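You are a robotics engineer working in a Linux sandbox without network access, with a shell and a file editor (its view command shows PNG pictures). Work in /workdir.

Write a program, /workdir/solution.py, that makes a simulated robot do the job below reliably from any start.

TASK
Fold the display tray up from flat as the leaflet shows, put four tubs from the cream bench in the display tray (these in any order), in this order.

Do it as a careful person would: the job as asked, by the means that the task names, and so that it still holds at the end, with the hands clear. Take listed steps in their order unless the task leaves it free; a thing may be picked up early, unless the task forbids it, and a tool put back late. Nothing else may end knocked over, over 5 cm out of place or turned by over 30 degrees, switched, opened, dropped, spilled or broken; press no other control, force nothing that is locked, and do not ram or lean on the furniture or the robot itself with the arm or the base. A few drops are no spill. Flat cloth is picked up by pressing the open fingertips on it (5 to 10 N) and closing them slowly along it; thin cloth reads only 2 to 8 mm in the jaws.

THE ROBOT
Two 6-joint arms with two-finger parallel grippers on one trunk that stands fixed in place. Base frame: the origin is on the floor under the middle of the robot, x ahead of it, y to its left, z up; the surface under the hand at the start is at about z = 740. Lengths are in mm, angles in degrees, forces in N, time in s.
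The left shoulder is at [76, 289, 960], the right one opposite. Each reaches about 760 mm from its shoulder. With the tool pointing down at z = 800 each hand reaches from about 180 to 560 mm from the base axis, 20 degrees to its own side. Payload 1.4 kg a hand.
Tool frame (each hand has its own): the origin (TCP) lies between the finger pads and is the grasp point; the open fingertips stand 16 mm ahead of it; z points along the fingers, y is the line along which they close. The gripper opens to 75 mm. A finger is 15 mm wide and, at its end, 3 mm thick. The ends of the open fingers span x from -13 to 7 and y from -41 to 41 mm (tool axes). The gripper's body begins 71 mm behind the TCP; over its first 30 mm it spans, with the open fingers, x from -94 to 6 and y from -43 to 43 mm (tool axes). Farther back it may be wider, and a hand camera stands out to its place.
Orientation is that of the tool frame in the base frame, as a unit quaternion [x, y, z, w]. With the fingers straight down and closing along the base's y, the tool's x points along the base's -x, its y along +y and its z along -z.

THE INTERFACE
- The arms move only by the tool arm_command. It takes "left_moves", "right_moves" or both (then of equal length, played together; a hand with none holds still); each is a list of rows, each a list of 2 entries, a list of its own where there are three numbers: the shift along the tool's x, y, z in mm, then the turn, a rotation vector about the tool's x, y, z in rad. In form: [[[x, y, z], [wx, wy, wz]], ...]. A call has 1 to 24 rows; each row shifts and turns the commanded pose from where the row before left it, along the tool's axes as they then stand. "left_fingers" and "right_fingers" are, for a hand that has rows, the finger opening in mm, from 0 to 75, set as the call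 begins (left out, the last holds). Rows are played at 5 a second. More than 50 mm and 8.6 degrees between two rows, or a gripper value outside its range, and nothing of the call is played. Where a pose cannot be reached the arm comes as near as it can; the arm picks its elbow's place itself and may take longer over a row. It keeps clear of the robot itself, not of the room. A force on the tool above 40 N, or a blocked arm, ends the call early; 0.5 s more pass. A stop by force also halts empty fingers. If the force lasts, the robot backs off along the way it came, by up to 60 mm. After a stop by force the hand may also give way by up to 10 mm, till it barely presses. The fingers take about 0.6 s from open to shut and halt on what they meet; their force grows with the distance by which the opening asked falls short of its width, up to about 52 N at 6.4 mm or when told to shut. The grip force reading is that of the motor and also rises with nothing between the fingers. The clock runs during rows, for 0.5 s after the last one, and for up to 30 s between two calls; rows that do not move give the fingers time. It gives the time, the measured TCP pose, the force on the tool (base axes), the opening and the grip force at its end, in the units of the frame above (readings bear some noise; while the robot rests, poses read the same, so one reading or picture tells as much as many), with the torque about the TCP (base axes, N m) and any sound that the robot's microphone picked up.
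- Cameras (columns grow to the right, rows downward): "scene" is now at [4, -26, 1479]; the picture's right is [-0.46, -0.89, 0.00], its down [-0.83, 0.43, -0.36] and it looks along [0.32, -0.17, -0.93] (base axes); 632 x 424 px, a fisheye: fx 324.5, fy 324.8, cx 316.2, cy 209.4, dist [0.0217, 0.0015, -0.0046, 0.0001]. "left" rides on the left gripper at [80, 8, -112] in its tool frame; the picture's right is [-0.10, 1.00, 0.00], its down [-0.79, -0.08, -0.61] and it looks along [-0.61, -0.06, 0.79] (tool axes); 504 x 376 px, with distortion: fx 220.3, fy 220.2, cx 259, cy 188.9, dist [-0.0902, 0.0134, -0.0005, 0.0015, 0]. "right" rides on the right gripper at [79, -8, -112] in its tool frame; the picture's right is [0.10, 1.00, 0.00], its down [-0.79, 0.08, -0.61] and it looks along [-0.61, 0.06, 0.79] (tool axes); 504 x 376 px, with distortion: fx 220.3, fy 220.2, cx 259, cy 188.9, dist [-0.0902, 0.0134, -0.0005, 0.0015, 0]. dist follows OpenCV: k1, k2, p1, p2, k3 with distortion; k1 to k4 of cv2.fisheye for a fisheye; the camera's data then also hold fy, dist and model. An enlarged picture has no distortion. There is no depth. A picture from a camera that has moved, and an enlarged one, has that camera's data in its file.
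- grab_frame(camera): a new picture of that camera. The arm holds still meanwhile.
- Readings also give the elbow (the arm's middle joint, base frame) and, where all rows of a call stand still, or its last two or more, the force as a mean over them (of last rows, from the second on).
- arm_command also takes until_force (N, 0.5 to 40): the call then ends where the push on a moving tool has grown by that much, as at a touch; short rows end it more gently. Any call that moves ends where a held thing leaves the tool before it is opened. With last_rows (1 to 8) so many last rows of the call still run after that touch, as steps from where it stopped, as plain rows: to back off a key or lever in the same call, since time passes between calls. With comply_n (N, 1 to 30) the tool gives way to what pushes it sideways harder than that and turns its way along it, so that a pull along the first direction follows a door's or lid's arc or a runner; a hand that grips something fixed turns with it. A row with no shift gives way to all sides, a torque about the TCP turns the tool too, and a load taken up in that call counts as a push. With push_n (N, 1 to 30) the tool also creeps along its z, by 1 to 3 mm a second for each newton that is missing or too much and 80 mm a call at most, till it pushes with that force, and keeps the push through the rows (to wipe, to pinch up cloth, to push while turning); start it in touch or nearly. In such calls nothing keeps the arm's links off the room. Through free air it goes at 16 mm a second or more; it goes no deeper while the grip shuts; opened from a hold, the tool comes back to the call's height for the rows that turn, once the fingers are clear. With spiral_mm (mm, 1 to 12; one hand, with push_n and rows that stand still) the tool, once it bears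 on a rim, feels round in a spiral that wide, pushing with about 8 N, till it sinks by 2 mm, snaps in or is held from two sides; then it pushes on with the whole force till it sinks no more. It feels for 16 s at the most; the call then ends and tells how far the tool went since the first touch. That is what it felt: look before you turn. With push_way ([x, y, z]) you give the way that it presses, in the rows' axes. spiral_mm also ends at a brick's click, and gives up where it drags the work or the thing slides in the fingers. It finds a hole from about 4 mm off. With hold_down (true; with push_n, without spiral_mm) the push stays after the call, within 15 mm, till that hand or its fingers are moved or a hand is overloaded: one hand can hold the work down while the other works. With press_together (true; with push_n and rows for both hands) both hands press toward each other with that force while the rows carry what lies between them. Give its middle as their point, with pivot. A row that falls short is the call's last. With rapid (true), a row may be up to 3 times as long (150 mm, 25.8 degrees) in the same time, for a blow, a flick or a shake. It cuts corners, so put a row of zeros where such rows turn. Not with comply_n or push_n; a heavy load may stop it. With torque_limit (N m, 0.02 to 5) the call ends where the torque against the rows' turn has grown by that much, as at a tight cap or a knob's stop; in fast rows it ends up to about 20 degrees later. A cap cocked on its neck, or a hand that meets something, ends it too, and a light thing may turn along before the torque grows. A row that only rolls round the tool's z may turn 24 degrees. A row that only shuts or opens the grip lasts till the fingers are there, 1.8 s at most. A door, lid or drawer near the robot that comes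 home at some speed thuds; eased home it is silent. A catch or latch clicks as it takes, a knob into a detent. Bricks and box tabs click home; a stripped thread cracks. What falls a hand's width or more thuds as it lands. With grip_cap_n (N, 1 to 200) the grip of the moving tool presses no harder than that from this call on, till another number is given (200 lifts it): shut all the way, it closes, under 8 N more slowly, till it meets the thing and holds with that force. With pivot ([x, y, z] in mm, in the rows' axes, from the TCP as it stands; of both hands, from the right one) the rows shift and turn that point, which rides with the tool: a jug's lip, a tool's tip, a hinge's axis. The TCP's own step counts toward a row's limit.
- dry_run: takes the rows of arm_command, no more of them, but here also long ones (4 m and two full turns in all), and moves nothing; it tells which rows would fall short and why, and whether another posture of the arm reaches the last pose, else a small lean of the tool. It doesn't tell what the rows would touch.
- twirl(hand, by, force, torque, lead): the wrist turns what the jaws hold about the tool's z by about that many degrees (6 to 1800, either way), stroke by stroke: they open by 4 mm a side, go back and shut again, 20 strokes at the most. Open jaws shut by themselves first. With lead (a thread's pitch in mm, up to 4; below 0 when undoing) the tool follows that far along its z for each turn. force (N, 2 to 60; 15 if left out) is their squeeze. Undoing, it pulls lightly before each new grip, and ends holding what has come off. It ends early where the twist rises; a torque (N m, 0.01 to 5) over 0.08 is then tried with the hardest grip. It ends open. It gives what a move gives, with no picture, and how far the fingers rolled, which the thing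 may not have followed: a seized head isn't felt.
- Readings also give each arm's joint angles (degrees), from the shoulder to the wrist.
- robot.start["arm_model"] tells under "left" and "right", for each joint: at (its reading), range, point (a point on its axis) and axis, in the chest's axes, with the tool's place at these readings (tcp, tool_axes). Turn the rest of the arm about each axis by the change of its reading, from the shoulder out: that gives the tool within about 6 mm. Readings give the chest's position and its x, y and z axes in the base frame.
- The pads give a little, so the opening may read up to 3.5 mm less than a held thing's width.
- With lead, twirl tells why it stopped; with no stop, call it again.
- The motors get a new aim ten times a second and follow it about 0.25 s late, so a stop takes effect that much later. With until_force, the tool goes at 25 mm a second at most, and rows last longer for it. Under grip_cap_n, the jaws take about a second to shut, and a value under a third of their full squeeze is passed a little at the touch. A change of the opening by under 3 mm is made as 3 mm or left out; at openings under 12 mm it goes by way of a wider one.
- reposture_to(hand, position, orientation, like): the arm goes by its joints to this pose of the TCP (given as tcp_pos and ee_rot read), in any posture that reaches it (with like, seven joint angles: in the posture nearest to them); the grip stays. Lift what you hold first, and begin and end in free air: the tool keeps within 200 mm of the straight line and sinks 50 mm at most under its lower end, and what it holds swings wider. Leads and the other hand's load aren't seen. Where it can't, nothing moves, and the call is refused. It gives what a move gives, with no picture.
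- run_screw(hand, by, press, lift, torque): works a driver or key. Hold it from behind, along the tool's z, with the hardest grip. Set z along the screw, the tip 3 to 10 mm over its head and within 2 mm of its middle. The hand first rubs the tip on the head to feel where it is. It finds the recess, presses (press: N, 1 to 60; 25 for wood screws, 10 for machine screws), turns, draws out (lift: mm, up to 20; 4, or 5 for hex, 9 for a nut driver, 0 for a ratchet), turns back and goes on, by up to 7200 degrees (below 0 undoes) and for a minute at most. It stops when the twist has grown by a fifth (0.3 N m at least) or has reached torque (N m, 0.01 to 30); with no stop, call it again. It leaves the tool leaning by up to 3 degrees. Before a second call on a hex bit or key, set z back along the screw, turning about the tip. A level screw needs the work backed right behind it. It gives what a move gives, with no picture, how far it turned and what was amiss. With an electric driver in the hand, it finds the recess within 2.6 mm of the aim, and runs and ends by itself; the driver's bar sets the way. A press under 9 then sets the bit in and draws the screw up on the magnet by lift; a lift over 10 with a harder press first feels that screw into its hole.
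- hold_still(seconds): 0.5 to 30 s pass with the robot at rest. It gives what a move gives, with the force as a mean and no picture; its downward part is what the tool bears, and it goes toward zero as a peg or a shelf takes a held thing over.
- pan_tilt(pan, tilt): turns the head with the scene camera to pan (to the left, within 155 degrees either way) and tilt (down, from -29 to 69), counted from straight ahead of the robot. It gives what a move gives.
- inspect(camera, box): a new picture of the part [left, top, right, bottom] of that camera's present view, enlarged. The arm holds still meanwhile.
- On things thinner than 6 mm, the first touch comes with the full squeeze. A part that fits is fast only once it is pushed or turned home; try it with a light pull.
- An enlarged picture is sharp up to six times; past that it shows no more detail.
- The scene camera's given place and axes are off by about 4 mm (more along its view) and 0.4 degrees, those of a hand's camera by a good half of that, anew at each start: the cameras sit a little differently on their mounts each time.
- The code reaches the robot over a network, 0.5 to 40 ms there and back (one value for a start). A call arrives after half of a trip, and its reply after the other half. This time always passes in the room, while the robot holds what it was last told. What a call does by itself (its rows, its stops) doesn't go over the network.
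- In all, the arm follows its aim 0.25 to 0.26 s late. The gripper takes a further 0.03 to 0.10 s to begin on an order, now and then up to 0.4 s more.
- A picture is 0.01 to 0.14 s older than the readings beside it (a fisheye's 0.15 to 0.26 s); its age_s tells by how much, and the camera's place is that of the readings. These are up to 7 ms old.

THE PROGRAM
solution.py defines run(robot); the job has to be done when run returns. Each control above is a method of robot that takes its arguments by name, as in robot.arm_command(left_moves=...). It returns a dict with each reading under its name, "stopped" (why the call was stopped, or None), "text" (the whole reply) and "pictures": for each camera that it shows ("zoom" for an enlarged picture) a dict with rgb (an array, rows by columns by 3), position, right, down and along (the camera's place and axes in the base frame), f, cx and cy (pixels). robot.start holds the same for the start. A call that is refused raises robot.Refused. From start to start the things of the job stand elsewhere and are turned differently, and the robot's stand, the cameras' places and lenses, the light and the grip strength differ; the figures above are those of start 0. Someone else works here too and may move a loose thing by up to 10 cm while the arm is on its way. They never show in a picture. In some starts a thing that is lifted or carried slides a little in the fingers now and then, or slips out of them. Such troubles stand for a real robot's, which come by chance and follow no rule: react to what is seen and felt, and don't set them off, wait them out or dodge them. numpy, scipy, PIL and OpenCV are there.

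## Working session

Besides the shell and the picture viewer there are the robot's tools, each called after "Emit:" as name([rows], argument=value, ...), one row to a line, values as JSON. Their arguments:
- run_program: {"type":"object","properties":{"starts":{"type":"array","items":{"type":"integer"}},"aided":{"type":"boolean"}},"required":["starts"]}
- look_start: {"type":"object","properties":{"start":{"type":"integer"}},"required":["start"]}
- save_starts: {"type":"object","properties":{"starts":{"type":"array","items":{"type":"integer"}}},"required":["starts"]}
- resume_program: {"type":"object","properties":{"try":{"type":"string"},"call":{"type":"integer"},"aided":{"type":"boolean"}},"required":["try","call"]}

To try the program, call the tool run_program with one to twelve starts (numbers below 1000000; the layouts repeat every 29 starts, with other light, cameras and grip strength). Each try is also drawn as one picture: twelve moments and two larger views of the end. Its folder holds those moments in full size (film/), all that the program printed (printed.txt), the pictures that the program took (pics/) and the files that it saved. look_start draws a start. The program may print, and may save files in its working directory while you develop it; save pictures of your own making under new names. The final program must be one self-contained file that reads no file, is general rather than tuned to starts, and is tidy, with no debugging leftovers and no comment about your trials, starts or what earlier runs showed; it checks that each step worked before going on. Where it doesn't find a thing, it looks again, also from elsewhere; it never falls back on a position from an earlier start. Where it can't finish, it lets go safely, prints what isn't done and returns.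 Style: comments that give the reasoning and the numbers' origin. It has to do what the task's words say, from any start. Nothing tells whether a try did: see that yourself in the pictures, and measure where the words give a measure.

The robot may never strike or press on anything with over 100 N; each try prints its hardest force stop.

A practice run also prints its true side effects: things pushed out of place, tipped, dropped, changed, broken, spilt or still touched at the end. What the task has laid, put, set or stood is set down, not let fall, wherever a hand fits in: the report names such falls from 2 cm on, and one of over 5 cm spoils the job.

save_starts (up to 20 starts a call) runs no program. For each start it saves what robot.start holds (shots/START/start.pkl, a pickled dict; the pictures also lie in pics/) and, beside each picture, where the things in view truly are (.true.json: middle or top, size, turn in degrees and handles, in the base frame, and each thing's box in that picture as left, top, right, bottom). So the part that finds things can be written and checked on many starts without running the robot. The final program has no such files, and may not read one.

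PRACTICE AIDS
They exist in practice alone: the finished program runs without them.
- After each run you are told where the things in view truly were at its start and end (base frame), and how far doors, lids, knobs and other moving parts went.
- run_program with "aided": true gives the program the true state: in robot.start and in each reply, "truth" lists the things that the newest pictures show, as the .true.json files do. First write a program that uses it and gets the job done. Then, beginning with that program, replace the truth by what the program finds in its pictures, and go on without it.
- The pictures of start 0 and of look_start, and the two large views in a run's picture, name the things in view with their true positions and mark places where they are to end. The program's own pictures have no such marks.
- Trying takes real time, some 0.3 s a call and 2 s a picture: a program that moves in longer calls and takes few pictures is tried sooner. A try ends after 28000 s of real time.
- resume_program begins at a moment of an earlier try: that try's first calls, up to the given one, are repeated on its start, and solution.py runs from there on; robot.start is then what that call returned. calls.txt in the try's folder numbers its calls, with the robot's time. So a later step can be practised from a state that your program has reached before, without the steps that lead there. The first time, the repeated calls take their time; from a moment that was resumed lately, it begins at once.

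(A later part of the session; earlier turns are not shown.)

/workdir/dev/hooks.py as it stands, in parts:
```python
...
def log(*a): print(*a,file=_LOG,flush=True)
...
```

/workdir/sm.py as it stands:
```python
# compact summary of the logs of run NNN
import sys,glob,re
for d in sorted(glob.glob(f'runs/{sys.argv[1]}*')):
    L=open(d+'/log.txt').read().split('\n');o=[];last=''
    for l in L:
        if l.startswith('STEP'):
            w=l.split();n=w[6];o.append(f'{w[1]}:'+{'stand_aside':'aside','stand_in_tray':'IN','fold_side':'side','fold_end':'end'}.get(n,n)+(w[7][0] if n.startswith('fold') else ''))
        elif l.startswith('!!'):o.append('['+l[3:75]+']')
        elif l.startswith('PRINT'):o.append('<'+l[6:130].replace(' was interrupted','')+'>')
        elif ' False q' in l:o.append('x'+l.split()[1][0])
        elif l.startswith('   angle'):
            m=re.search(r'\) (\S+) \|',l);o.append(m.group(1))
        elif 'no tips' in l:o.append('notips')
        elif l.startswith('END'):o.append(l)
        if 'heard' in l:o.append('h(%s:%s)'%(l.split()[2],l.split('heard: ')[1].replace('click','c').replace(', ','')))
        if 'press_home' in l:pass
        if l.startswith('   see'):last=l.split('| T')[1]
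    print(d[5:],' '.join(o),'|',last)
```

```bash
cd /workdir; python3 sm.py 052; python3 sm.py 053; cat > ends.sh <<'EOF'
grep -E "bend_end|bent_end|roll_over|tuck|press_home .* [45][0-9]\.[0-9 ]?\] L|^!!" $1/log.txt | grep -v "w 0.0 .*XX" | grep -v -E "roll_over .* w 0.0" | sed -E 's/\([0-9]+,-?[0-9]+,74[0-9]\|-?[0-9]+\)//; s/ (bw|fw)=[0-9]+//g; s/ +/ /g' | awk '/SNAP/{sub(/ SNAP [0-9]+ [a-z_!]+/,"");printf " >>%s",$0;next}{printf "\n%s",$0}' | cut -c1-200
EOF
sh ends.sh runs/052_start0 | head -20; sh ends.sh runs/053_start2 | head -36
```

```text
052_start0 286:endl 333:endl 380:endl 427:endl 474:endl 521:endl 568:endl 615:endl 662:endl <Stopped, because fold_end did not succeed. Not done: end wall 2, 4 of the tubs.> END t 836 real 699 |  (444,16,741|-90) lfe=87 liw=68 low=47 lwt=28 rfe=90
053_start2 230:endr h(press_home:cc) 281:endl 340:endl 387:endl 434:endl 481:endl 528:endl 575:endl 622:endl <Stopped, because fold_end did not succeed. Not done: end wall 2, 4 of the tubs.> END t 781 real 873 |  (444,1,741|-90) lbe=90 lwt=87 rbe=86 riw=67 row=52 rwt=55

 295 452 raise_bent_end l [98.6 -2.7 52.1] L [49 -1] e [ 2.2 -2.6 -1. ] F [1 1 2] w 75.0 0.0 >> lbe=87 lfe=87 liw=68 low=49 lwt=28 rfe=90 riw=90 row=89 rwt=89
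 297 455 raise_bent_end l [65. -0.5 70.6] L [51 0] e [ 5.7 1.2 -4.6] F [ 4 2 -1] w 75.0 0.0 >> lbe=90 lfe=90 liw=68 low=90 lwt=28 rfe=90 riw=90 row=89 rwt=89
 299 456 raise_bent_end l [69.6 -0.6 63.6] L [50 0] e [ 5.6 0.9 -6.7] F [2 0 2] w 63.1 0.3 >> lbe=90 lfe=90 liw=68 low=90 lwt=28 rfe=90 riw=90 row=89 rwt=89
 301 457 raise_bent_end l [73.8 -1. 59.3] L [50 0] e [ 5.8 0.4 -6.3] F [1 0 2] w 51.2 0.6 >> lbe=90 lfe=90 liw=68 low=90 lwt=28 rfe=90 riw=90 row=89 rwt=89
 303 459 raise_bent_end l [77.3 -1.5 54.2] L [50 0] e [ 5.7 -0.1 -7. ] F [ 1 -5 2] w 40.4 0.5 >> lbe=90 lfe=90 liw=68 low=89 lwt=28 rfe=90 riw=90 row=89 rwt=89
 305 461 roll_over l [67.8 -0.6 39.9] L [1 0] e [11.7 -1.4 -1.3] F [ 8 -6 -1] w 40.6 2.1 >> lbe=90 lfe=90 liw=81 low=90 lwt=38 rfe=90 riw=90 row=89 rwt=89
 307 463 roll_over l [84.8 -0.7 21.5] L [-1 0] e [-4.1 -0.3 -0.2] F [-3 0 3] w 33.8 0.5 >> lbe=90 lfe=90 liw=106 low=87 lwt=47 rfe=90 riw=90 row=89 rwt=89
 309 464 roll_over l [90.6 -0.2 13.8] L [-2 0] e [-4.4 0.5 0.2] F [-2 -1 2] w 25.9 0.7 >> lbe=90 lfe=90 liw=114 low=90 lwt=56 rfe=90 riw=90 row=89 rwt=89
 311 466 tuck l [87.6 0.5 14.1] L [-1 0] e [ 2.9 0.4 -2.9] F [-1 1 -1] w 8.5 36.6 >> lbe=90 lfe=90 liw=121 low=91 lwt=58 rfe=90 riw=90 row=89 rwt=89
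 313 467 tuck l [87.6 0.5 14.1] L [-1 0] e [ 2.9 0.4 -2.9] F [0 1 0] w 8.5 36.9 >> lbe=90 lfe=90 liw=121 low=91 lwt=58 rfe=90 riw=90 row=89 rwt=89
 315 469 tuck l [89.6 0.2 10.2] L [-1 0] e [-1.1 -0.4 9.2] F [-3 2 20] w 8.5 37.0 >> lbe=90 lfe=90 liw=121 low=91 lwt=59 rfe=90 riw=90 row=89 rwt=89
 317 470 tuck l [90.7 -2. 7.9] L [-1 0] e [-2.4 -2.9 14.6] F [ 0 -2 27] w 8.5 36.9 >> lbe=90 lfe=90 liw=120 low=90 lwt=60 rfe=90 riw=90 row=89 rwt=89
 319 471 tuck l [89. -0.5 12. ] L [0 0] e [-1.6 1.6 4.1] F [-5 6 7] w 8.5 37.4 >> lbe=90 lfe=90 liw=120 low=90 lwt=60 rfe=90 riw=90 row=89 rwt=89
 321 472 tuck l [88.9 -2.8 11. ] L [1 0] e [-1.7 -0.6 3.1] F [ 2 -6 1] w 60.6 0.4 >> lbe=89 lfe=89 liw=94 low=84 lwt=45 rfe=90 riw=90 row=89 rwt=89
 323 474 tuck l [81.7 -0.3 98.9] L [0 0] e [-2.2 -0.3 -1.1] F [ 0 1 -1] w 60.5 0.0 >> lbe=87 liw=68 low=52 lwt=28 rfe=90 riw=90 row=89 rwt=89
 327 479 press_home l [82.7 -1.7 51.2] L [0 0] e [-2.5 -2.6 8. ] F [ 0 -1 17] w 0.0 39.2
 342 502 raise_bent_end l [100.9 -3.1 49.9] L [50 0] e [ 1.9 -3.1 -0.9] F [0 0 1] w 75.0 0.0 >> lbe=86 lfe=86 liw=68 low=46 lwt=28 rfe=90 riw=90 row=89 rwt=89
 344 504 raise_bent_end l [64.9 0.4 71.1] L [51 0] e [ 5.6 2.1 -4. ] F [ 5 2 -1] w 75.0 0.1 >> lbe=90 lfe=90 liw=68 low=90 lwt=28 rfe=90 riw=90 row=89 rwt=89
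 346 506 raise_bent_end l [69.8 0.2 64. ] L [50 0] e [ 5.8 1.7 -6.3] F [ 3 -2 3] w 63.1 0.4 >> lbe=90 lfe=90 liw=68 low=90 lwt=28 rfe=90 riw=90 row=89 rwt=89

 251 385 bend_end r [74.6 -2.9 52.5] L [50 0] e [-5.3 -1.5 7.7] F [3 0 7] w 40.3 1.8 >> lbe=108 lfe=106 liw=12 low=92 lwt=41 rbe=82 rfe=84
 253 387 roll_over r [65.1 -2.8 48.3] L [ 2 -1] e [ 9.3 -3.4 6.7] F [ 7 -3 12] w 39.6 0.0 >> lbe=112 lfe=110 liw=15 low=92 lwt=78 rbe=82 rfe=84
 255 389 roll_over r [78.7 -1.6 22.7] L [ 0 -1] e [-10. -0.6 1.3] F [-3 0 5] w 33.7 1.6 >> lbe=95 lfe=95 liw=42 low=91 lwt=100 rbe=82 rfe=84
 257 390 roll_over r [81.8 -1.7 15.9] L [0 0] e [-13. -0.3 2.6] F [-2 -3 7] w 26.3 2.3 >> lbe=93 lfe=93 liw=56 low=91 lwt=100 rbe=82 rfe=84
 259 392 tuck r [84.1 -2.1 18.4] L [ 0 -1] e [-0.3 -1.9 1.4] F [-2 7 1] w 8.5 40.7 >> lbe=90 lfe=90 liw=109 low=90 lwt=71 rbe=82 rfe=84
 261 392 tuck r [84.1 -2.1 18.4] L [ 0 -1] e [-0.3 -1.9 1.4] F [-2 6 3] w 8.5 41.0 >> lbe=90 lfe=90 liw=109 low=90 lwt=71 rbe=82 rfe=84
 263 394 tuck r [85.1 -3.3 15. ] L [ 0 -1] e [-3.2 -2.1 9.8] F [-1 4 21] w 8.5 41.2 >> lbe=90 lfe=90 liw=109 low=90 lwt=71 rbe=82 rfe=84
 265 395 tuck r [86.4 -5.2 12.4] L [-1 -1] e [-5.3 -3. 14.7] F [ 2 -1 28] w 8.5 41.2 >> lbe=90 lfe=90 liw=108 low=90 lwt=72 rbe=82 rfe=84
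 267 396 tuck r [83.8 -2.8 17. ] L [1 1] e [-2.4 2.3 4.7] F [-2 6 7] w 8.5 41.1 >> lbe=90 lfe=90 liw=108 low=90 lwt=72 rbe=82 rfe=84
 269 398 tuck r [83.6 -4.5 14.3] L [1 0] e [-2.5 0.7 2. ] F [ 3 -7 0] w 60.3 0.0 >> lbe=90 lfe=90 liw=105 low=90 lwt=74 rbe=82 rfe=84
 271 400 tuck r [80.7 1.9 97.7] L [1 0] e [-3.2 1.8 -2.2] F [ 0 2 -2] w 60.3 0.0 >> lbe=90 lfe=90 liw=104 low=90 lwt=75 rbe=82 rfe=84
 274 402 press_home r [80.9 -1.8 59.6] L [ 0 -1] e [-2. -1.7 -0.4] F [0 0 2] w 0.0 39.7
 275 404 press_home r [81.2 -0.1 49. ] L [0 0] e [-4.9 0.2 5.8] F [-2 4 16] w 0.0 39.8 heard: click, click
 310 453 bend_end l [76.3 -2.3 52.3] L [50 -1] e [-3.9 -1. 6.9] F [ 4 -3 8] w 40.3 3.3 >> lbe=90 liw=92 low=89 lwt=87 rbe=90 rfe=90 riw=12 row=90 rwt=46
 312 456 roll_over l [66.9 -1. 41.1] L [0 0] e [11. -1.9 -0.3] F [ 8 -5 0] w 40.3 2.6 >> lbe=90 liw=92 low=89 lwt=87 rbe=90 rfe=90 riw=10 row=90 rwt=99
 314 458 roll_over l [78. -0.5 24.2] L [0 0] e [-10.9 0.2 2.6] F [-2 -2 5] w 34.8 0.9 >> lbe=90 liw=92 low=89 lwt=87 rbe=90 rfe=90 riw=38 row=90 rwt=100
 316 459 roll_over l [82.4 -0.2 16.8] L [-1 0] e [-12.6 0.8 3.3] F [-4 -1 6] w 25.9 1.3 >> lbe=90 liw=92 low=89 lwt=87 rbe=90 rfe=90 riw=56 row=90 rwt=100
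 318 460 tuck l [84.4 -1.3 18.8] L [0 0] e [-0.2 -1.2 1.9] F [ 3 -1 1] w 8.5 40.0 >> lbe=90 liw=92 low=89 lwt=87 rbe=90 rfe=90 riw=110 row=90 rwt=70
 320 461 tuck l [84.4 -1.2 18.8] L [0 0] e [-0.2 -1.1 1.9] F [2 0 1] w 8.5 40.1 >> lbe=90 liw=92 low=89 lwt=87 rbe=90 rfe=90 riw=110 row=90 rwt=70
 322 463 tuck l [86.3 -1.6 16. ] L [-1 0] e [-1.4 -1.4 10.6] F [ 3 -4 17] w 8.5 39.8 >> lbe=90 liw=92 low=89 lwt=87 rbe=90 rfe=90 riw=110 row=90 rwt=70
 324 464 tuck l [86.9 -2.9 13.8] L [-1 -1] e [-3.3 -2.4 16.1] F [ 3 -1 28] w 8.5 40.1 >> lbe=90 liw=92 low=89 lwt=87 rbe=90 rfe=90 riw=109 row=90 rwt=71
 326 465 tuck l [85.5 -1.9 18.1] L [0 0] e [-1.5 1. 4.4] F [-2 8 6] w 8.5 40.2 >> lbe=90 liw=92 low=89 lwt=87 rbe=90 rfe=90 riw=109 row=90 rwt=71
 328 467 tuck l [86.2 -2.8 17.6] L [0 0] e [-0.7 0.2 3.9] F [ 1 -1 0] w 59.9 0.2 >> lbe=90 liw=92 low=89 lwt=87 rbe=90 rfe=90 riw=109 row=90 rwt=70
 330 469 tuck l [80. 4.9 99.9] L [0 0] e [-3.9 4.8 -0.1] F [ 0 0 -2] w 59.9 0.1 >> lbe=90 liw=92 low=89 lwt=87 rfe=90 riw=109 row=90 rwt=70
 334 474 press_home l [81.3 0.9 51.1] L [0 0] e [-4.1 0.4 8. ] F [ 2 -3 14] w 0.0 44.1
 349 497 raise_bent_end l [90.7 -2. 57.6] L [50 -1] e [-2.4 -1.9 1.7] F [1 0 3] w 74.7 0.0 >> lbe=90 liw=92 low=89 lwt=87 rbe=86 rfe=86 riw=64 row=51 rwt=54
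 351 499 raise_bent_end l [62. -0.7 71.4] L [51 0] e [ 2.7 1. -3.8] F [ 4 2 -2] w 74.7 1.3 >> lbe=90 liw=92 low=89 lwt=87 rbe=90 rfe=90 riw=64 row=90 rwt=54
 353 500 raise_bent_end l [66.5 -0.5 63. ] L [50 0] e [ 2.5 1.1 -7.3] F [ 2 -4 2] w 62.9 0.7 >> lbe=90 liw=92 low=89 lwt=87 rbe=90 rfe=90 riw=64 row=90 rwt=54
 355 501 raise_bent_end l [70.8 -0.3 59.5] L [50 0] e [ 3. 1.3 -6.1] F [ 3 -5 2] w 51.1 0.8 >> lbe=90 liw=92 low=89 lwt=87 rbe=90 rfe=90 riw=64 row=90 rwt=54
 357 502 raise_bent_end l [73.7 0.2 56.5] L [50 0] e [ 2.2 1.7 -4.8] F [ 2 -2 2] w 40.0 0.5 >> lbe=90 liw=92 low=89 lwt=87 rbe=90 rfe=90 riw=63 row=90 rwt=54
 359 504 roll_over l [64.6 -0. 40.6] L [1 0] e [ 8.8 -0.9 -0.7] F [ 8 -6 -1] w 40.3 1.5 >> lbe=90 liw=92 low=89 lwt=87 rbe=90 rfe=90 riw=63 row=90 rwt=54
 361 506 roll_over l [82.4 -0.2 21.9] L [-1 0] e [-6.6 0.5 0.2] F [-1 -5 1] w 34.4 1.2 >> lbe=90 liw=92 low=89 lwt=87 rbe=89 rfe=89 riw=86 row=87 rwt=67
 363 507 roll_over l [87.1 0.3 14.4] L [-1 0] e [-8. 1.3 0.9] F [-3 1 3] w 26.6 1.5 >> lbe=90 liw=92 low=89 lwt=87 rbe=90 rfe=90 riw=91 row=89 rwt=78
 365 509 tuck l [84.4 0.7 15.5] L [0 0] e [-0.2 0.7 -1.5] F [-3 7 0] w 8.5 40.6 >> lbe=90 liw=92 low=89 lwt=87 rbe=90 rfe=90 riw=110 row=90 rwt=70
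 367 511 tuck l [85. 0.2 14.8] L [0 0] e [ 0.4 0.2 -2.2] F [-4 7 1] w 8.5 40.2 >> lbe=90 liw=92 low=89 lwt=87 rbe=90 rfe=90 riw=110 row=90 rwt=70
```

```bash
cd /workdir && wc -l fin/*.py && cat fin/b_motion.py
```

```text
  742 fin/a_base.py
  176 fin/b_motion.py
  777 fin/c_job.py
 1695 total


# ---------------------------------------------------------------- moving the hands

# A true pose of the TCP, and the force that the tool is to exert at one of its points.
Aim = namedtuple("Aim", "p R force at", defaults=(None, (0, 0, TIP)))


class Hands:
    """Moves the hands through true poses, leading the soft joints by their load and friction."""

    STIFFNESS = np.array([250, 300, 220, 22, 15, 10.0])      # N m per rad of each joint's give
    FRICTION = np.radians([0.08, 0.28, 0.2, 0.6, 0.6, 0.7])  # how far each trails its aim
    ROW_MM, ROW_DEGREES = 38, 5.5  # the limits of a row, less room for that lead

    def __init__(self, robot, arms, belief):
        self.robot, self.arms, self.belief = robot, arms, belief
        self.reply = robot.start
        self.clicks = 0
        self.meant, self.sent, self.lead = {}, {}, {}
        for hand in HANDS:
            self.count_from(hand, self.reading(hand))

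    def count_from(self, hand, pose):
        """Rows are relative, so the commanded pose has to be tracked here."""
        self.meant[hand] = self.sent[hand] = pose
        self.lead[hand] = np.zeros(6)

    def reading(self, hand):
        return (np.array(self.reply[hand + "_tcp_pos"], float),
                Rotation.from_quat(self.reply[hand + "_ee_rot"]).as_matrix())

    def pose(self, hand):
        return self.belief.true_pose(hand, *self.reading(hand))

    def opening(self, hand):
        return self.reply[hand + "_gripper_width"]

    def command_for(self, hand, aim):
        """The joints are springs: to push, the command lies beyond the pose by their give."""
        arm = self.arms[hand]
        p, R = self.belief.reading_for(hand, aim.p, aim.R)
        q = arm.solve(p, R)
        if aim.force is None or q is None:
            return p, R
        torque = arm.jacobian(q).T @ np.r_[aim.force, np.cross(R @ aim.at, aim.force)] / 1000
        return arm.pose(q + torque / self.STIFFNESS)

    def reaches(self, hand, aims, spare=2):
        return all(self.arms[hand].slack(*self.command_for(hand, aim)) > spare for aim in aims)

    def row(self, hand, pose):
        arm = self.arms[hand]
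        before, after = arm.solve(*self.meant[hand]), arm.solve(*pose)
        self.meant[hand] = pose
        if before is not None and after is not None:
            self.lead[hand] = np.clip(self.lead[hand] + 2 * (after - before),
                                      -self.FRICTION, self.FRICTION)
            pose = arm.pose(after + self.lead[hand])
        (p, R), self.sent[hand] = self.sent[hand], pose
        return [(R.T @ (pose[0] - p)).tolist(), rotvec(R.T @ pose[1]).tolist()]

    def play(self, paths, fingers=None, **options):
        """Plays one commanded pose a row; a hand whose path has ended waits for the other."""
        options.update({hand + "_fingers": opening for hand, opening in (fingers or {}).items()})
        length = max(map(len, paths.values()))
        for first in range(0, length, 24):
            before = dict(self.meant), dict(self.sent), dict(self.lead)
            rows = {hand + "_moves": [self.row(hand, path[min(i, len(path) - 1)])
                                      for i in range(first, min(first + 24, length))]
                    for hand, path in paths.items()}
            try:
                self.reply = self.robot.arm_command(**rows, **options)
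            except self.robot.Refused as refusal:
                self.meant, self.sent, self.lead = before
                raise Interrupted(f"refused: {refusal}") from None
            self.clicks += self.reply["text"].count("click")
            if self.reply["stopped"] or "out of reach" in self.reply["text"]:
                for hand in paths:
                    self.count_from(hand, self.reading(hand))
                reason = self.reply["stopped"] or "a pose is out of reach"
                raise (Slipped if "left the tool" in reason else Interrupted)(reason)

    def move(self, aims, step=30, **options):
        """Straight lines through each hand's aims, at most step mm a row."""
        paths = {}
        for hand, stops in aims.items():
            paths[hand] = path = []
            p, R = self.meant[hand]
            for aim in [stops] if isinstance(stops, Aim) else stops:
                p1, R1 = self.command_for(hand, aim)
                count = 1 + int(max(norm(p1 - p) / step, degrees_between(R, R1) / self.ROW_DEGREES))
                path += [(p + (p1 - p) * u, R @ rot(rotvec(R.T @ R1) * u))
                         for u in np.arange(1, count + 1) / count]
                p, R = p1, R1
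        self.play(paths, **options)

    def swing(self, aims, **options):
        """Through free air in joint space, where no limit can lie between two reachable poses."""
        paths = {}
        for hand, aim in aims.items():
            arm = self.arms[hand]
            if not self.reaches(hand, [aim], 0):
                raise Interrupted(f"the {hand} hand cannot get to {aim.p.round()}")
            q0, q1 = arm.solve(*self.meant[hand]), arm.solve(*self.command_for(hand, aim))
            if q0 is None:
                q0 = np.radians(self.reply[hand + "_joint angles"])[Arm.JOINTS]
            tenths = [arm.pose(q) for q in np.linspace(q0, q1, 11)]
            pace = max(max(norm(a[0] - b[0]) / self.ROW_MM, degrees_between(a[1], b[1]) / self.ROW_DEGREES)
                       for a, b in zip(tenths, tenths[1:]))
            paths[hand] = [arm.pose(q) for q in np.linspace(q0, q1, int(10 * pace) + 2)[1:]]
        self.play(paths, **options)

    def grip(self, hand, opening, force=200, rows=1):
        self.play({hand: [self.meant[hand]] * rows}, {hand: opening}, grip_cap_n=force)

    def shut(self, hand):
        """Makes one blunt tip of the two fingers."""
        self.grip(hand, 0)
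        if self.opening(hand) > 1:
            raise Interrupted("something is caught between the fingers")

    def settle(self, hand):
        """Sends the hand, in free air, to where it is: the commanded pose is then known exactly."""
        p, R = self.reading(hand)
        try:
            self.reply = self.robot.reposture_to(
                hand=hand, position=p.tolist(), orientation=Rotation.from_matrix(R).as_quat().tolist(),
                like=list(self.reply[hand + "_joint angles"]))
        except self.robot.Refused:
            pass
        self.count_from(hand, (p, R))


def toward(degrees):
    """Unit vector in a side's frame, turned up from outward about the side's crease."""
    return np.array([np.cos(np.radians(degrees)), 0, np.sin(np.radians(degrees))])


class Side:
    """One side of the tray: U points outward through it, V along it, and Z up from the bench."""

    def __init__(self, belief, outward, sign, stretch=0):
        self.belief, self.outward, self.sign, self.stretch = belief, np.array(outward), sign, stretch
        self.along = np.cross(self.outward, [0, 0, 1]) * sign

    @classmethod
    def facing(cls, belief, hand):
        """The side that faces this hand, with V pointing away from the robot."""
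        outward = max([(1, 0, 0), (-1, 0, 0), (0, 1, 0), (0, -1, 0)],
                      key=lambda axis: (rot_z(belief.yaw) @ axis)[1] * SIDE[hand])
        # Upright, a hand serves a tray up to 500 mm from its turret. Each degree of lean
        # toward the robot adds 3 mm to that, as the wrist is 180 mm from the fingertips.
        distance = max(norm(belief.centre - arm.turret) for arm in belief.arms.values())
        return cls(belief, outward, SIDE[hand], max(distance - 500, 0) / 3)

    @property
    def axes(self):
        return rot_z(self.belief.yaw) @ np.c_[self.outward, self.along, UP]

    def point(self, *place):
        return on_bench(self.belief.centre) + self.axes @ place

    def aim(self, place, lean, back=0, force=None, offset=0):
        """Fingertips at this place, closing along U, with the hand's camera on the -V side.

        The hand leans outward by lean and toward -V by back. The offset moves the working
        point outward from between the fingertips, onto one finger."""
        A = self.axes @ rot_y(lean) @ rot_x(back + self.stretch)
        y, z = A[:, 0] * self.sign, -A[:, 2]
        R, at = np.c_[np.cross(y, z), y, z], np.array([0, offset * self.sign, TIP])
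        return Aim(self.point(*place) - R @ at, R, None if force is None else self.axes @ force, at)

    def place_of(self, pose, offset=0):
        p, R = pose
        return self.axes.T @ (p + R @ [0, offset * self.sign, TIP] - self.point(0, 0, 0))
```

```bash
cd /workdir && sed -n 1,420p fin/c_job.py
```

```text
# ---------------------------------------------------------------- looking

class Lookout:
    """Finds the tray and the tubs, and keeps the belief in step with the pictures."""

    # Head pan and tilt, and where the left hand waits (the right one mirrors it). The first
    # view shows the whole bench past the arms; the others uncover what those hid.
    VIEWS = [((0, 60), (230, 430, 980)), ((25, 55), (90, 540, 1010)), ((-25, 55), (330, 330, 1080))]
    SLOT = 36.0  # a tub this far off both axes has 23 mm to the next and 18 mm to the walls

    def __init__(self, robot, hands, belief):
        self.robot, self.hands, self.belief = robot, hands, belief
        self.gaze = self.scene = self.bench = None
        self.tubs, self.filled, self.free = [], [], []

    def picture(self, camera):
        return self.robot.grab_frame(camera=camera)["pictures"][camera]

    def enlarged(self, camera, pic, point, half):
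        """The square, half mm each way, round a point in that camera's present picture."""
        height, width = pic["rgb"].shape[:2]
        size = np.clip(half * pic["f"] / norm(point - pic["position"]), 20, height / 2 - 1)
        middle = np.clip(project(pic, point), size, [width - size, height - size])
        box = [int(v) for v in (*(middle - size), *(middle + size))]
        return self.robot.inspect(camera=camera, box=box)["pictures"]["zoom"]

    def close_up(self, point, half):
        return self.enlarged("scene", self.scene, point, half)

    def from_hand(self, hand):
        """Pictures lag the readings, so the hand first stands still for a row."""
        self.hands.play({hand: [self.hands.meant[hand]]})
        return self.picture(hand)

    def tray_from(self, hand):
        return self.belief.see_tray(self.from_hand(hand), hand, self.hands.reading(hand))

    def confirm_tray(self, hand):
        """Refines the tray's pose from close by, and notices if it has been moved."""
        self.belief.set_pose(self.belief.centre, self.belief.yaw, 3)
        if not self.tray_from(hand) and not self.belief.see_tray(self.tray_close_up()):
            raise Interrupted("the tray is not where it was")

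    def tray_close_up(self):
        return self.close_up(on_bench(self.belief.centre), 235)

    def tubs_from(self, hand, around):
        pic = self.from_hand(hand)
        return find_tubs(self.belief.corrected(pic, hand, self.hands.reading(hand)), around, 130)

    def angle_of(self, name, hand, lowest, highest):
        """The angle of a wall or an ear, by the head's camera or else the hand's; None if unseen."""
        angles = np.arange(lowest, highest, 1.0)
        middle = panel_bodies(self.belief.tray)[list(PANELS).index(name)].mean(0)
        seen = self.belief.measure_hinge(self.belief.corrected(self.close_up(middle, 110)), name, angles)
        if not seen:
            pic = self.belief.corrected(self.from_hand(hand), hand, self.hands.reading(hand))
            seen = self.belief.measure_hinge(pic, name, angles)
        return self.belief.hinge(*name) if seen else None

    def park(self, place=VIEWS[0][1]):
        self.hands.swing({hand: Aim(np.multiply(place, [1.0, SIDE[hand], 1]), DOWN) for hand in HANDS})

    def survey(self, ends_begun, complete):
        """Looks for the tray and all four tubs, from one view after another till they are seen."""
        self.tubs, self.filled, tray_seen = [], [], False
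        for gaze, place in self.VIEWS:
            self.park(place)
            if gaze != self.gaze:
                self.gaze = gaze
                self.robot.pan_tilt(pan=gaze[0], tilt=gaze[1])
                self.robot.hold_still(seconds=0.5)
            self.scene = self.picture("scene")
            tray_seen = tray_seen or self.locate_tray(ends_begun, complete)
            if tray_seen:
                self.locate_tubs(complete)
                if len(self.tubs) + len(self.filled) >= 4:
                    return
        if not tray_seen:
            raise Unfinished("the tray is nowhere to be seen")

    def locate_tray(self, ends_begun, complete):
        belief = self.belief
        view = TopView(belief.corrected(self.scene))
        for search in (False, True) if self.bench else (True,):
            if search and not belief.search_tray(view):
                return False
            belief.set_pose(belief.centre, belief.yaw, 12 if search else 6)
            for end in ends_begun:
                belief.classify_end(view, end)
            if belief.see_tray(self.tray_close_up(), least=0.3 if complete else 0.5):
                self.bench = self.bench or BenchMap(view, view.cover(panel_bodies(belief.tray)))
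                return True
        return False

    def locate_tubs(self, complete):
        pic = self.belief.corrected(self.scene)
        turn = rot_z(self.belief.yaw)[:2, :2]
        for tub in find_tubs(pic, (450, 0), 600):
            inside = np.abs((tub - self.belief.centre) @ turn).max() < WALL_CREASE
            new = all(norm(tub - other) > TUB_RADIUS for other in self.tubs)
            if new and not (inside and complete) and self.bench.to_edge(tub[None])[0] > -20:
                self.tubs.append(tub)
        if complete:
            pic = self.belief.corrected(self.close_up(on_bench(self.belief.centre, 60), 130))
            slots = self.belief.centre + grid((0, 0), self.SLOT, 2 * self.SLOT) @ turn.T
            lids = lid_shows(pic, slots)
            self.filled, self.free = list(slots[lids]), list(slots[~lids])

    def calibrate(self):
        """Each hand looks at the flat blank from four poses that spread its joints widely."""
        hands, belief = self.hands, self.belief
        looks = [((-70, 60, 160), 0, 0, 0), ((-30, 90, 125), -70, -20, 0),
                 ((-100, 60, 115), -50, 0, -25), ((0, 30, 125), 45, -20, -10)]
        for hand in HANDS:
            sign, good, tips_seen = SIDE[hand], 0, False
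            for shift, yaw, sideways, forward in looks:
                p = on_bench(belief.centre) + np.multiply(shift, [1, sign, 1])
                R = rot_x(sideways * sign) @ rot_y(forward) @ rot_z(yaw * sign) @ DOWN
                easy = np.array([360, 200 * sign, p[2]])  # the middle of the hand's reach
                aims = (Aim(p + (easy - p) * u, R) for u in np.linspace(0, 1, 21))
                aim = next((aim for aim in aims if hands.reaches(hand, [aim], 4)), None)
                if aim is None:
                    continue
                hands.swing({hand: aim}, fingers={hand: 75})
                pic, reading = self.from_hand(hand), hands.reading(hand)
                if not tips_seen:
                    tips = self.enlarged(hand, pic, reading[0] + reading[1] @ [6, 0, TIP], 54)
                    tips_seen = belief.see_fingertips(tips, hand, reading, hands.opening(hand))
                good += belief.see_tray(pic, hand, reading)
            if good < 3:
                raise Interrupted(f"the {hand} hand did not see the blank where it was")
            hands.swing({hand: Aim(np.array([340, 260 * sign, BENCH + 200]), DOWN)})


# ---------------------------------------------------------------- moving the tubs

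class Porter:
    """Carries a tub from one place to another, upright and just clear of what is in between."""

    GRIP = 66.0    # the fingertips are then 30 mm down the tub and still above the tray's walls
    HOVER = 135.0  # the open fingertips clear the lids by 39 mm

    def __init__(self, hands, lookout, belief):
        self.hands, self.lookout, self.belief = hands, lookout, belief

    def grasp_at(self, hand, place, lean, others):
        """The cost and orientation of the best grasp here that has this lean, or None."""
        out = place - self.hands.arms[hand].turret
        options = []
        for turn in range(-60, 61, 10):
            R = rot_z(heading(out) + turn) @ rot_y(-lean) @ DOWN
            # Corners of the open fingers at the height of the lids.
            corners = [place + (R @ [x, y, 0])[:2] for x in (6, -25) for y in (-42, 42)]
            gap = min([norm(corners - other).min() - TUB_RADIUS for other in others] + [25])
            options.append((0.1 * abs(turn) + 3 * (25 - gap), R))
        for cost, R in sorted(options, key=lambda option: option[0]):
            # 10 mm either way allow for what the close look may still correct.
            aims = [Aim(on_bench(place + unit(out) * shift, height), R) for shift, height
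                    in ((10, self.HOVER), (10, self.GRIP), (-10, self.GRIP))]
            if self.hands.reaches(hand, aims):
                return cost, R
        return None

    def route(self, tub, goal, R, R1, others, offset):
        """Aims along the straight way, with the tub's foot 15 mm over what lies beneath it."""
        shares = np.linspace(0, 1, int(norm(goal - tub) / 25) + 2)
        places = tub + np.outer(shares, goal - tub)
        heights = np.full(len(places), 15.0)
        tray = np.vstack(panel_bodies(self.belief.tray))
        walls = tray[tray[:, 2] > BENCH + 8, :2]
        if len(walls):
            heights[norm(places[:, None] - walls).min(1) < 45] = WALL + CARD + 15
            heights[norm(places - self.belief.centre) < WALL_CREASE] = WALL + CARD + 15
        for other in others:
            # Over the tray only the tub passes the lids; on the bench the fingers do as well.
            heights[norm(places - other) < np.where(heights > WALL, 62, 84)] = TUB_HEIGHT + CARD + 15
        heights = maximum_filter1d(heights, 3)
        turns = [rot_z(heading((R1 @ R.T)[:, 0]) * u) for u in shares]
        return [Aim(on_bench(place, height) + turn @ offset, turn @ R)
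                for place, height, turn in zip(places, heights, turns)]

    def plan(self, hand, tub, goal, others):
        """The most upright grasp that reaches all the way. Past 40 degrees the camera meets tubs."""
        plans = []
        for lean in range(0, 41, 5):
            start = self.grasp_at(hand, tub, lean, others)
            end = start and self.grasp_at(hand, goal, lean, others)
            if end and self.hands.reaches(hand, self.route(tub, goal, start[1], end[1], others,
                                                           UP * self.GRIP)[::2]):
                plans.append((lean + start[0] + end[0], start[1], end[1]))
                if start[0] + end[0] < 10:
                    break
        return min(plans, key=lambda plan: plan[0])[1:] if plans else None

    def carry(self, tub, goals, floor):
        """Takes the tub to the first of the goals that one of the hands can serve."""
        others = [other for other in self.lookout.tubs + self.lookout.filled if other is not tub]
        by_distance = sorted(HANDS, key=lambda hand: norm(tub - self.hands.arms[hand].turret))
        hand, goal = next(((hand, goal) for hand in by_distance for goal in goals
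                           if self.plan(hand, tub, goal, others)), (None, None))
        if hand is None:
            raise Interrupted("no hand can carry that tub")
        tub, R, R1 = self.approach(hand, tub, goal, others)
        offset = self.pick(hand, tub, R)
        route = self.route(tub, goal, R, R1, others, offset)
        try:
            self.hands.move({hand: route}, step=30)
            self.put_down(hand, on_bench(goal, floor) + R1 @ R.T @ offset, R1)
        except Interrupted:
            if self.holds_tub(hand):
                self.take_back(hand, on_bench(tub) + offset, R)
            raise

    def approach(self, hand, tub, goal, others):
        """Hovers over the tub and looks, and follows it if it has been moved meanwhile."""
        for _ in range(4):
            plan = self.plan(hand, tub, goal, others)
            if plan is None:
                break
            self.hands.swing({hand: Aim(on_bench(tub, self.HOVER), plan[0])}, fingers={hand: 75})
            seen = [place for place in self.lookout.tubs_from(hand, tub)
                    if all(norm(place - other) > TUB_RADIUS for other in others)]
            if not seen:
                break
            expected, tub = tub, min(seen, key=lambda place: norm(place - tub))
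            if norm(tub - expected) < 10:
                return (tub, *plan)
        raise Interrupted("the tub is not where it was")

    def holds_tub(self, hand):
        return abs(self.hands.opening(hand) - (2 * TUB_RADIUS - 2)) < 6  # the pads give by 2 mm

    def pick(self, hand, tub, R):
        """Returns where the TCP is from the middle of the tub's foot."""
        hands = self.hands
        hands.move({hand: [Aim(on_bench(tub, height), R) for height in (110, self.GRIP)]}, step=15)
        hands.grip(hand, 0, force=20, rows=3)
        if not self.holds_tub(hand):
            raise Interrupted("the fingers missed the tub")
        offset = hands.pose(hand)[0] - on_bench(tub)
        return offset - R[:, 1] * (offset @ R[:, 1])  # the fingers have centred it between them

    def put_down(self, hand, p, R):
        """Lets go only with the tub pressed lightly on what it is to stand on."""
        hands = self.hands
        hands.move({hand: Aim(p + UP * 12, R)}, step=15)
        hands.move({hand: Aim(p, R, -4 * UP, (0, 0, 0))}, step=6)
        if not self.holds_tub(hand):
            raise Interrupted("the tub has slipped out")
        hands.grip(hand, 60, rows=2)
        hands.move({hand: Aim(on_bench(p[:2], self.HOVER), R)}, step=20)

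    def take_back(self, hand, p, R):
        """Returns a tub, over everything else, to the place that it came from."""
        here, turned = self.hands.pose(hand)
        high = self.GRIP + TUB_HEIGHT + 15
        self.hands.move({hand: Aim(on_bench(here[:2], high), turned)}, step=20)
        self.hands.swing({hand: Aim(on_bench(p[:2], high), R)})
        self.put_down(hand, p, R)


# ---------------------------------------------------------------- working the card

class Folder:
    """Slides, turns and folds the tray. Places are (U, V, Z) in the frame of a Side."""

    def __init__(self, hands, lookout, belief):
        self.hands, self.lookout, self.belief = hands, lookout, belief
        self.folded = set()
        self.clicks = Counter()
        self.ends_begun = set()

    def clicked(self, end):
        """Both tabs of this end were heard to go home."""
        return self.clicks[end] >= 2

    def drag(self, site, turn):
        """Slides the flat blank with both hands pressing on it; it pivots under a single one."""
        hands, centre, press = self.hands, self.belief.centre, 12
        if abs(turn) > 2:
            # The fingertips roll and bend by 19 mm before the blank follows, and then it does
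            # by four fifths. It also drifts toward the robot as it turns.
            lever = np.interp(abs(wrap(self.belief.yaw + turn / 2, 180)), (15, 50), (110, 170))
            turn = np.clip(1.25 * turn + np.degrees(19 / lever) * np.sign(turn), -48, 48)
        shift = site + [0.25 * abs(turn), 0] - centre

        def spot(hand, arm, share):
            return on_bench(centre + shift * share) + rot_z(turn * share) @ arm * SIDE[hand]

        def aim(hand, arm, share, height, force=None):
            # A hand that leans forward reaches farther: a degree for each 5 mm past 420.
            far = max(norm(spot(hand, arm, u)[:2] - hands.arms[hand].turret) for u in (0, 1))
            R = rot_x(-5 * SIDE[hand]) @ rot_y(-max(0, far - 420) / 5) @ DOWN
            return Aim(spot(hand, arm, share) + UP * height - R[:, 2] * TIP, R, force)

        def usable(arm):
            spots = np.array([spot(hand, arm, u)[:2] for hand in HANDS for u in (0, 1)])
            return self.lookout.bench.to_edge(spots).min() > 20 and all(
                hands.reaches(hand, [aim(hand, arm, u, height) for u in (0, 1) for height in (0, 90)])
                for hand in HANDS)

        # Spots 20 mm inside the outline; the pair that lies most nearly left and right is best.
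        rim = [(168, 0), (168, 30), (166, 60), (140, 102), (110, 106), (65, 110), (30, 110), (0, 110)]
        arms = [rot_z(self.belief.yaw) @ [x * sx, y * sy, 0] for x, y in rim
                for sx in (-1, 1) for sy in (-1, 1)]
        arms.sort(key=lambda arm: abs(wrap(heading(arm) + turn / 2 - 90, 360)))
        arm = next(filter(usable, arms[:10]), None)
        if arm is None:
            raise Interrupted("the hands cannot both press on the blank")
        hands.swing({hand: aim(hand, arm, 0, 90) for hand in HANDS}, fingers=dict.fromkeys(HANDS, 0))
        hands.move({hand: aim(hand, arm, 0, 12) for hand in HANDS})
        hands.move({hand: aim(hand, arm, 0, 4, -press * UP) for hand in HANDS}, step=6)

        def tip(hand):
            p, R = hands.pose(hand)
            return p + R[:, 2] * TIP

        def force(hand, share):
            # The card slides on the bench with a friction coefficient of about 0.55.
            return press * (0.55 * unit(spot(hand, arm, share + 0.01) - spot(hand, arm, share)) - UP)

        level = {hand: tip(hand)[2] - BENCH for hand in HANDS}
        shares = np.linspace(0, 1, int(max(abs(turn) / 4, norm(shift) / 10, 3)) + 1)
        hands.move({hand: [aim(hand, arm, u, level[hand], force(hand, u)) for u in shares]
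                    for hand in HANDS}, step=38)
        self.belief.set_pose(site, self.belief.yaw + 0.7 * turn, 12)
        # Easing off where the hands have got to, not where they were sent, leaves the blank put.
        hands.move({hand: [Aim(hands.pose(hand)[0] + UP * rise, aim(hand, arm, 1, 0).R) for rise in (0, 10)]
                    for hand in HANDS}, step=12)
        hands.move({hand: aim(hand, arm, 1, 90) for hand in HANDS})

    def swivel(self, site, turn):
        """Takes an upright long wall between the fingers and slides the tray to a new pose."""
        hands, belief = self.hands, self.belief

        def path(p, R, turn, count):
            centre = on_bench(belief.centre)
            return [Aim(centre + (on_bench(site) - centre) * u + rot_z(turn * u) @ (p - centre),
                        rot_z(turn * u) @ R) for u in np.linspace(0, 1, count)]

        def grasp(side, lean, back, along):
            return side.aim((WALL_CREASE + 5, along, 25), lean, back)

        def drawn_back(aim, distance):
            return Aim(aim.p - aim.R[:, 2] * distance, aim.R)

        def feasible(choice):
            hand, side, turn, *tilt = choice
            aims = path(*grasp(side, *tilt)[:2], turn, 7)
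            return hands.reaches(hand, aims + [drawn_back(aims[0], 90), drawn_back(aims[-1], 55)], 4)

        # A quarter turn may go either way. Tilting the hand along the wall adds to its reach.
        turns = [turn, turn - 180 * np.sign(turn)] if abs(turn) > 60 else [turn]
        tilts = [(10, 20, -40), (8, 25, -45), (5, 30, -48), (2, 35, -50), (0, 42, -50)]
        choices = [(hand, Side(belief, (0, sy, 0), SIDE[hand] * flip), way, *tilt)
                   for flip in (1, -1) for tilt in tilts for hand in HANDS for way in turns
                   for sy in (-1, 1) if ("wall", sy) in self.folded]
        choice = next(filter(feasible, choices), None)
        if choice is None:
            raise Interrupted("no hand can turn the tray from there")
        hand, side, turn, *tilt = choice
        hands.swing({hand: drawn_back(grasp(side, *tilt), 90)}, fingers={hand: 44})
        self.lookout.confirm_tray(hand)
        hands.move({hand: [drawn_back(grasp(side, *tilt), 30), grasp(side, *tilt)]}, step=15)
        hands.grip(hand, 0, force=20)
        if not 1 < hands.opening(hand) < 6:
            raise Interrupted("the fingers missed the wall")
        p, R = hands.pose(hand)
        aims = path(p + UP * 1.5, R, turn, int(max(abs(turn) / 4.5, norm(site - belief.centre) / 10)) + 3)
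        try:
            hands.move({hand: aims})
        finally:
            p1, R1 = hands.pose(hand)
            belief.set_pose((p1 + R1 @ R.T @ (on_bench(belief.centre) - p))[:2],
                            belief.yaw + heading((R1 @ R.T)[:, 0]), 6)
        hands.grip(hand, 44)
        hands.move({hand: drawn_back(Aim(aims[-1].p, R1), 55)}, step=15)

    # The other hand pins the base with its shut fingertips, leaning 25 degrees away so that
    # the wrists stay apart.

    @staticmethod
    def pinning(side, press=21, outward=0):
        return side.aim((-10, 0, CARD + 1), -25, force=(outward, 0, -press))

    def pin(self, hand, side):
        hands, holder = self.hands, OTHER[hand]
        hands.swing({holder: side.aim((-10, 0, 95), -25)}, fingers={holder: 0})
        self.lookout.confirm_tray(holder)
        hands.move({holder: side.aim((-10, 0, 12), -25)})
        hands.move({holder: [self.pinning(side, 2), self.pinning(side)]}, step=6)
        if side.place_of(hands.pose(holder))[2] > 12:
            raise Interrupted("the holding hand did not get down to the base")
        hands.swing({hand: side.aim((150, 0, 110), 5)}, fingers={hand: 60})
        self.lookout.confirm_tray(hand)

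    def unpin(self, hand, side):
        self.hands.move({OTHER[hand]: side.aim((-10, 0, 8), -25)}, step=8)
        self.hands.move({OTHER[hand]: side.aim((-20, 0, 100), -25)})

    def lift_edge(self, hand, side, name, crease, length, press, pull):
        """Nothing gets under flat card: a fingertip presses on its edge and lifts it by friction.

        The panel springs back to a third or so of that, which leaves a gap for the next stroke."""
        hands, edge = self.hands, crease + length

        def finger(place, force=None):
            return side.aim(place, 5, force=force, offset=30)

        for attempt in range(4):
            if length * np.sin(np.radians(self.belief.hinge(*name))) > 9:
                return
            if attempt == 3:
                raise Interrupted("the edge of the card does not come up")
            hands.move({hand: [finger((edge + 5, 0, 70)), finger((edge + 5, 0, 12))]}, fingers={hand: 60})
            hands.move({hand: finger((edge + 3, 0, 1), (0, 0, -5))}, step=5)
            level = side.place_of(hands.pose(hand), 30)[2]
```

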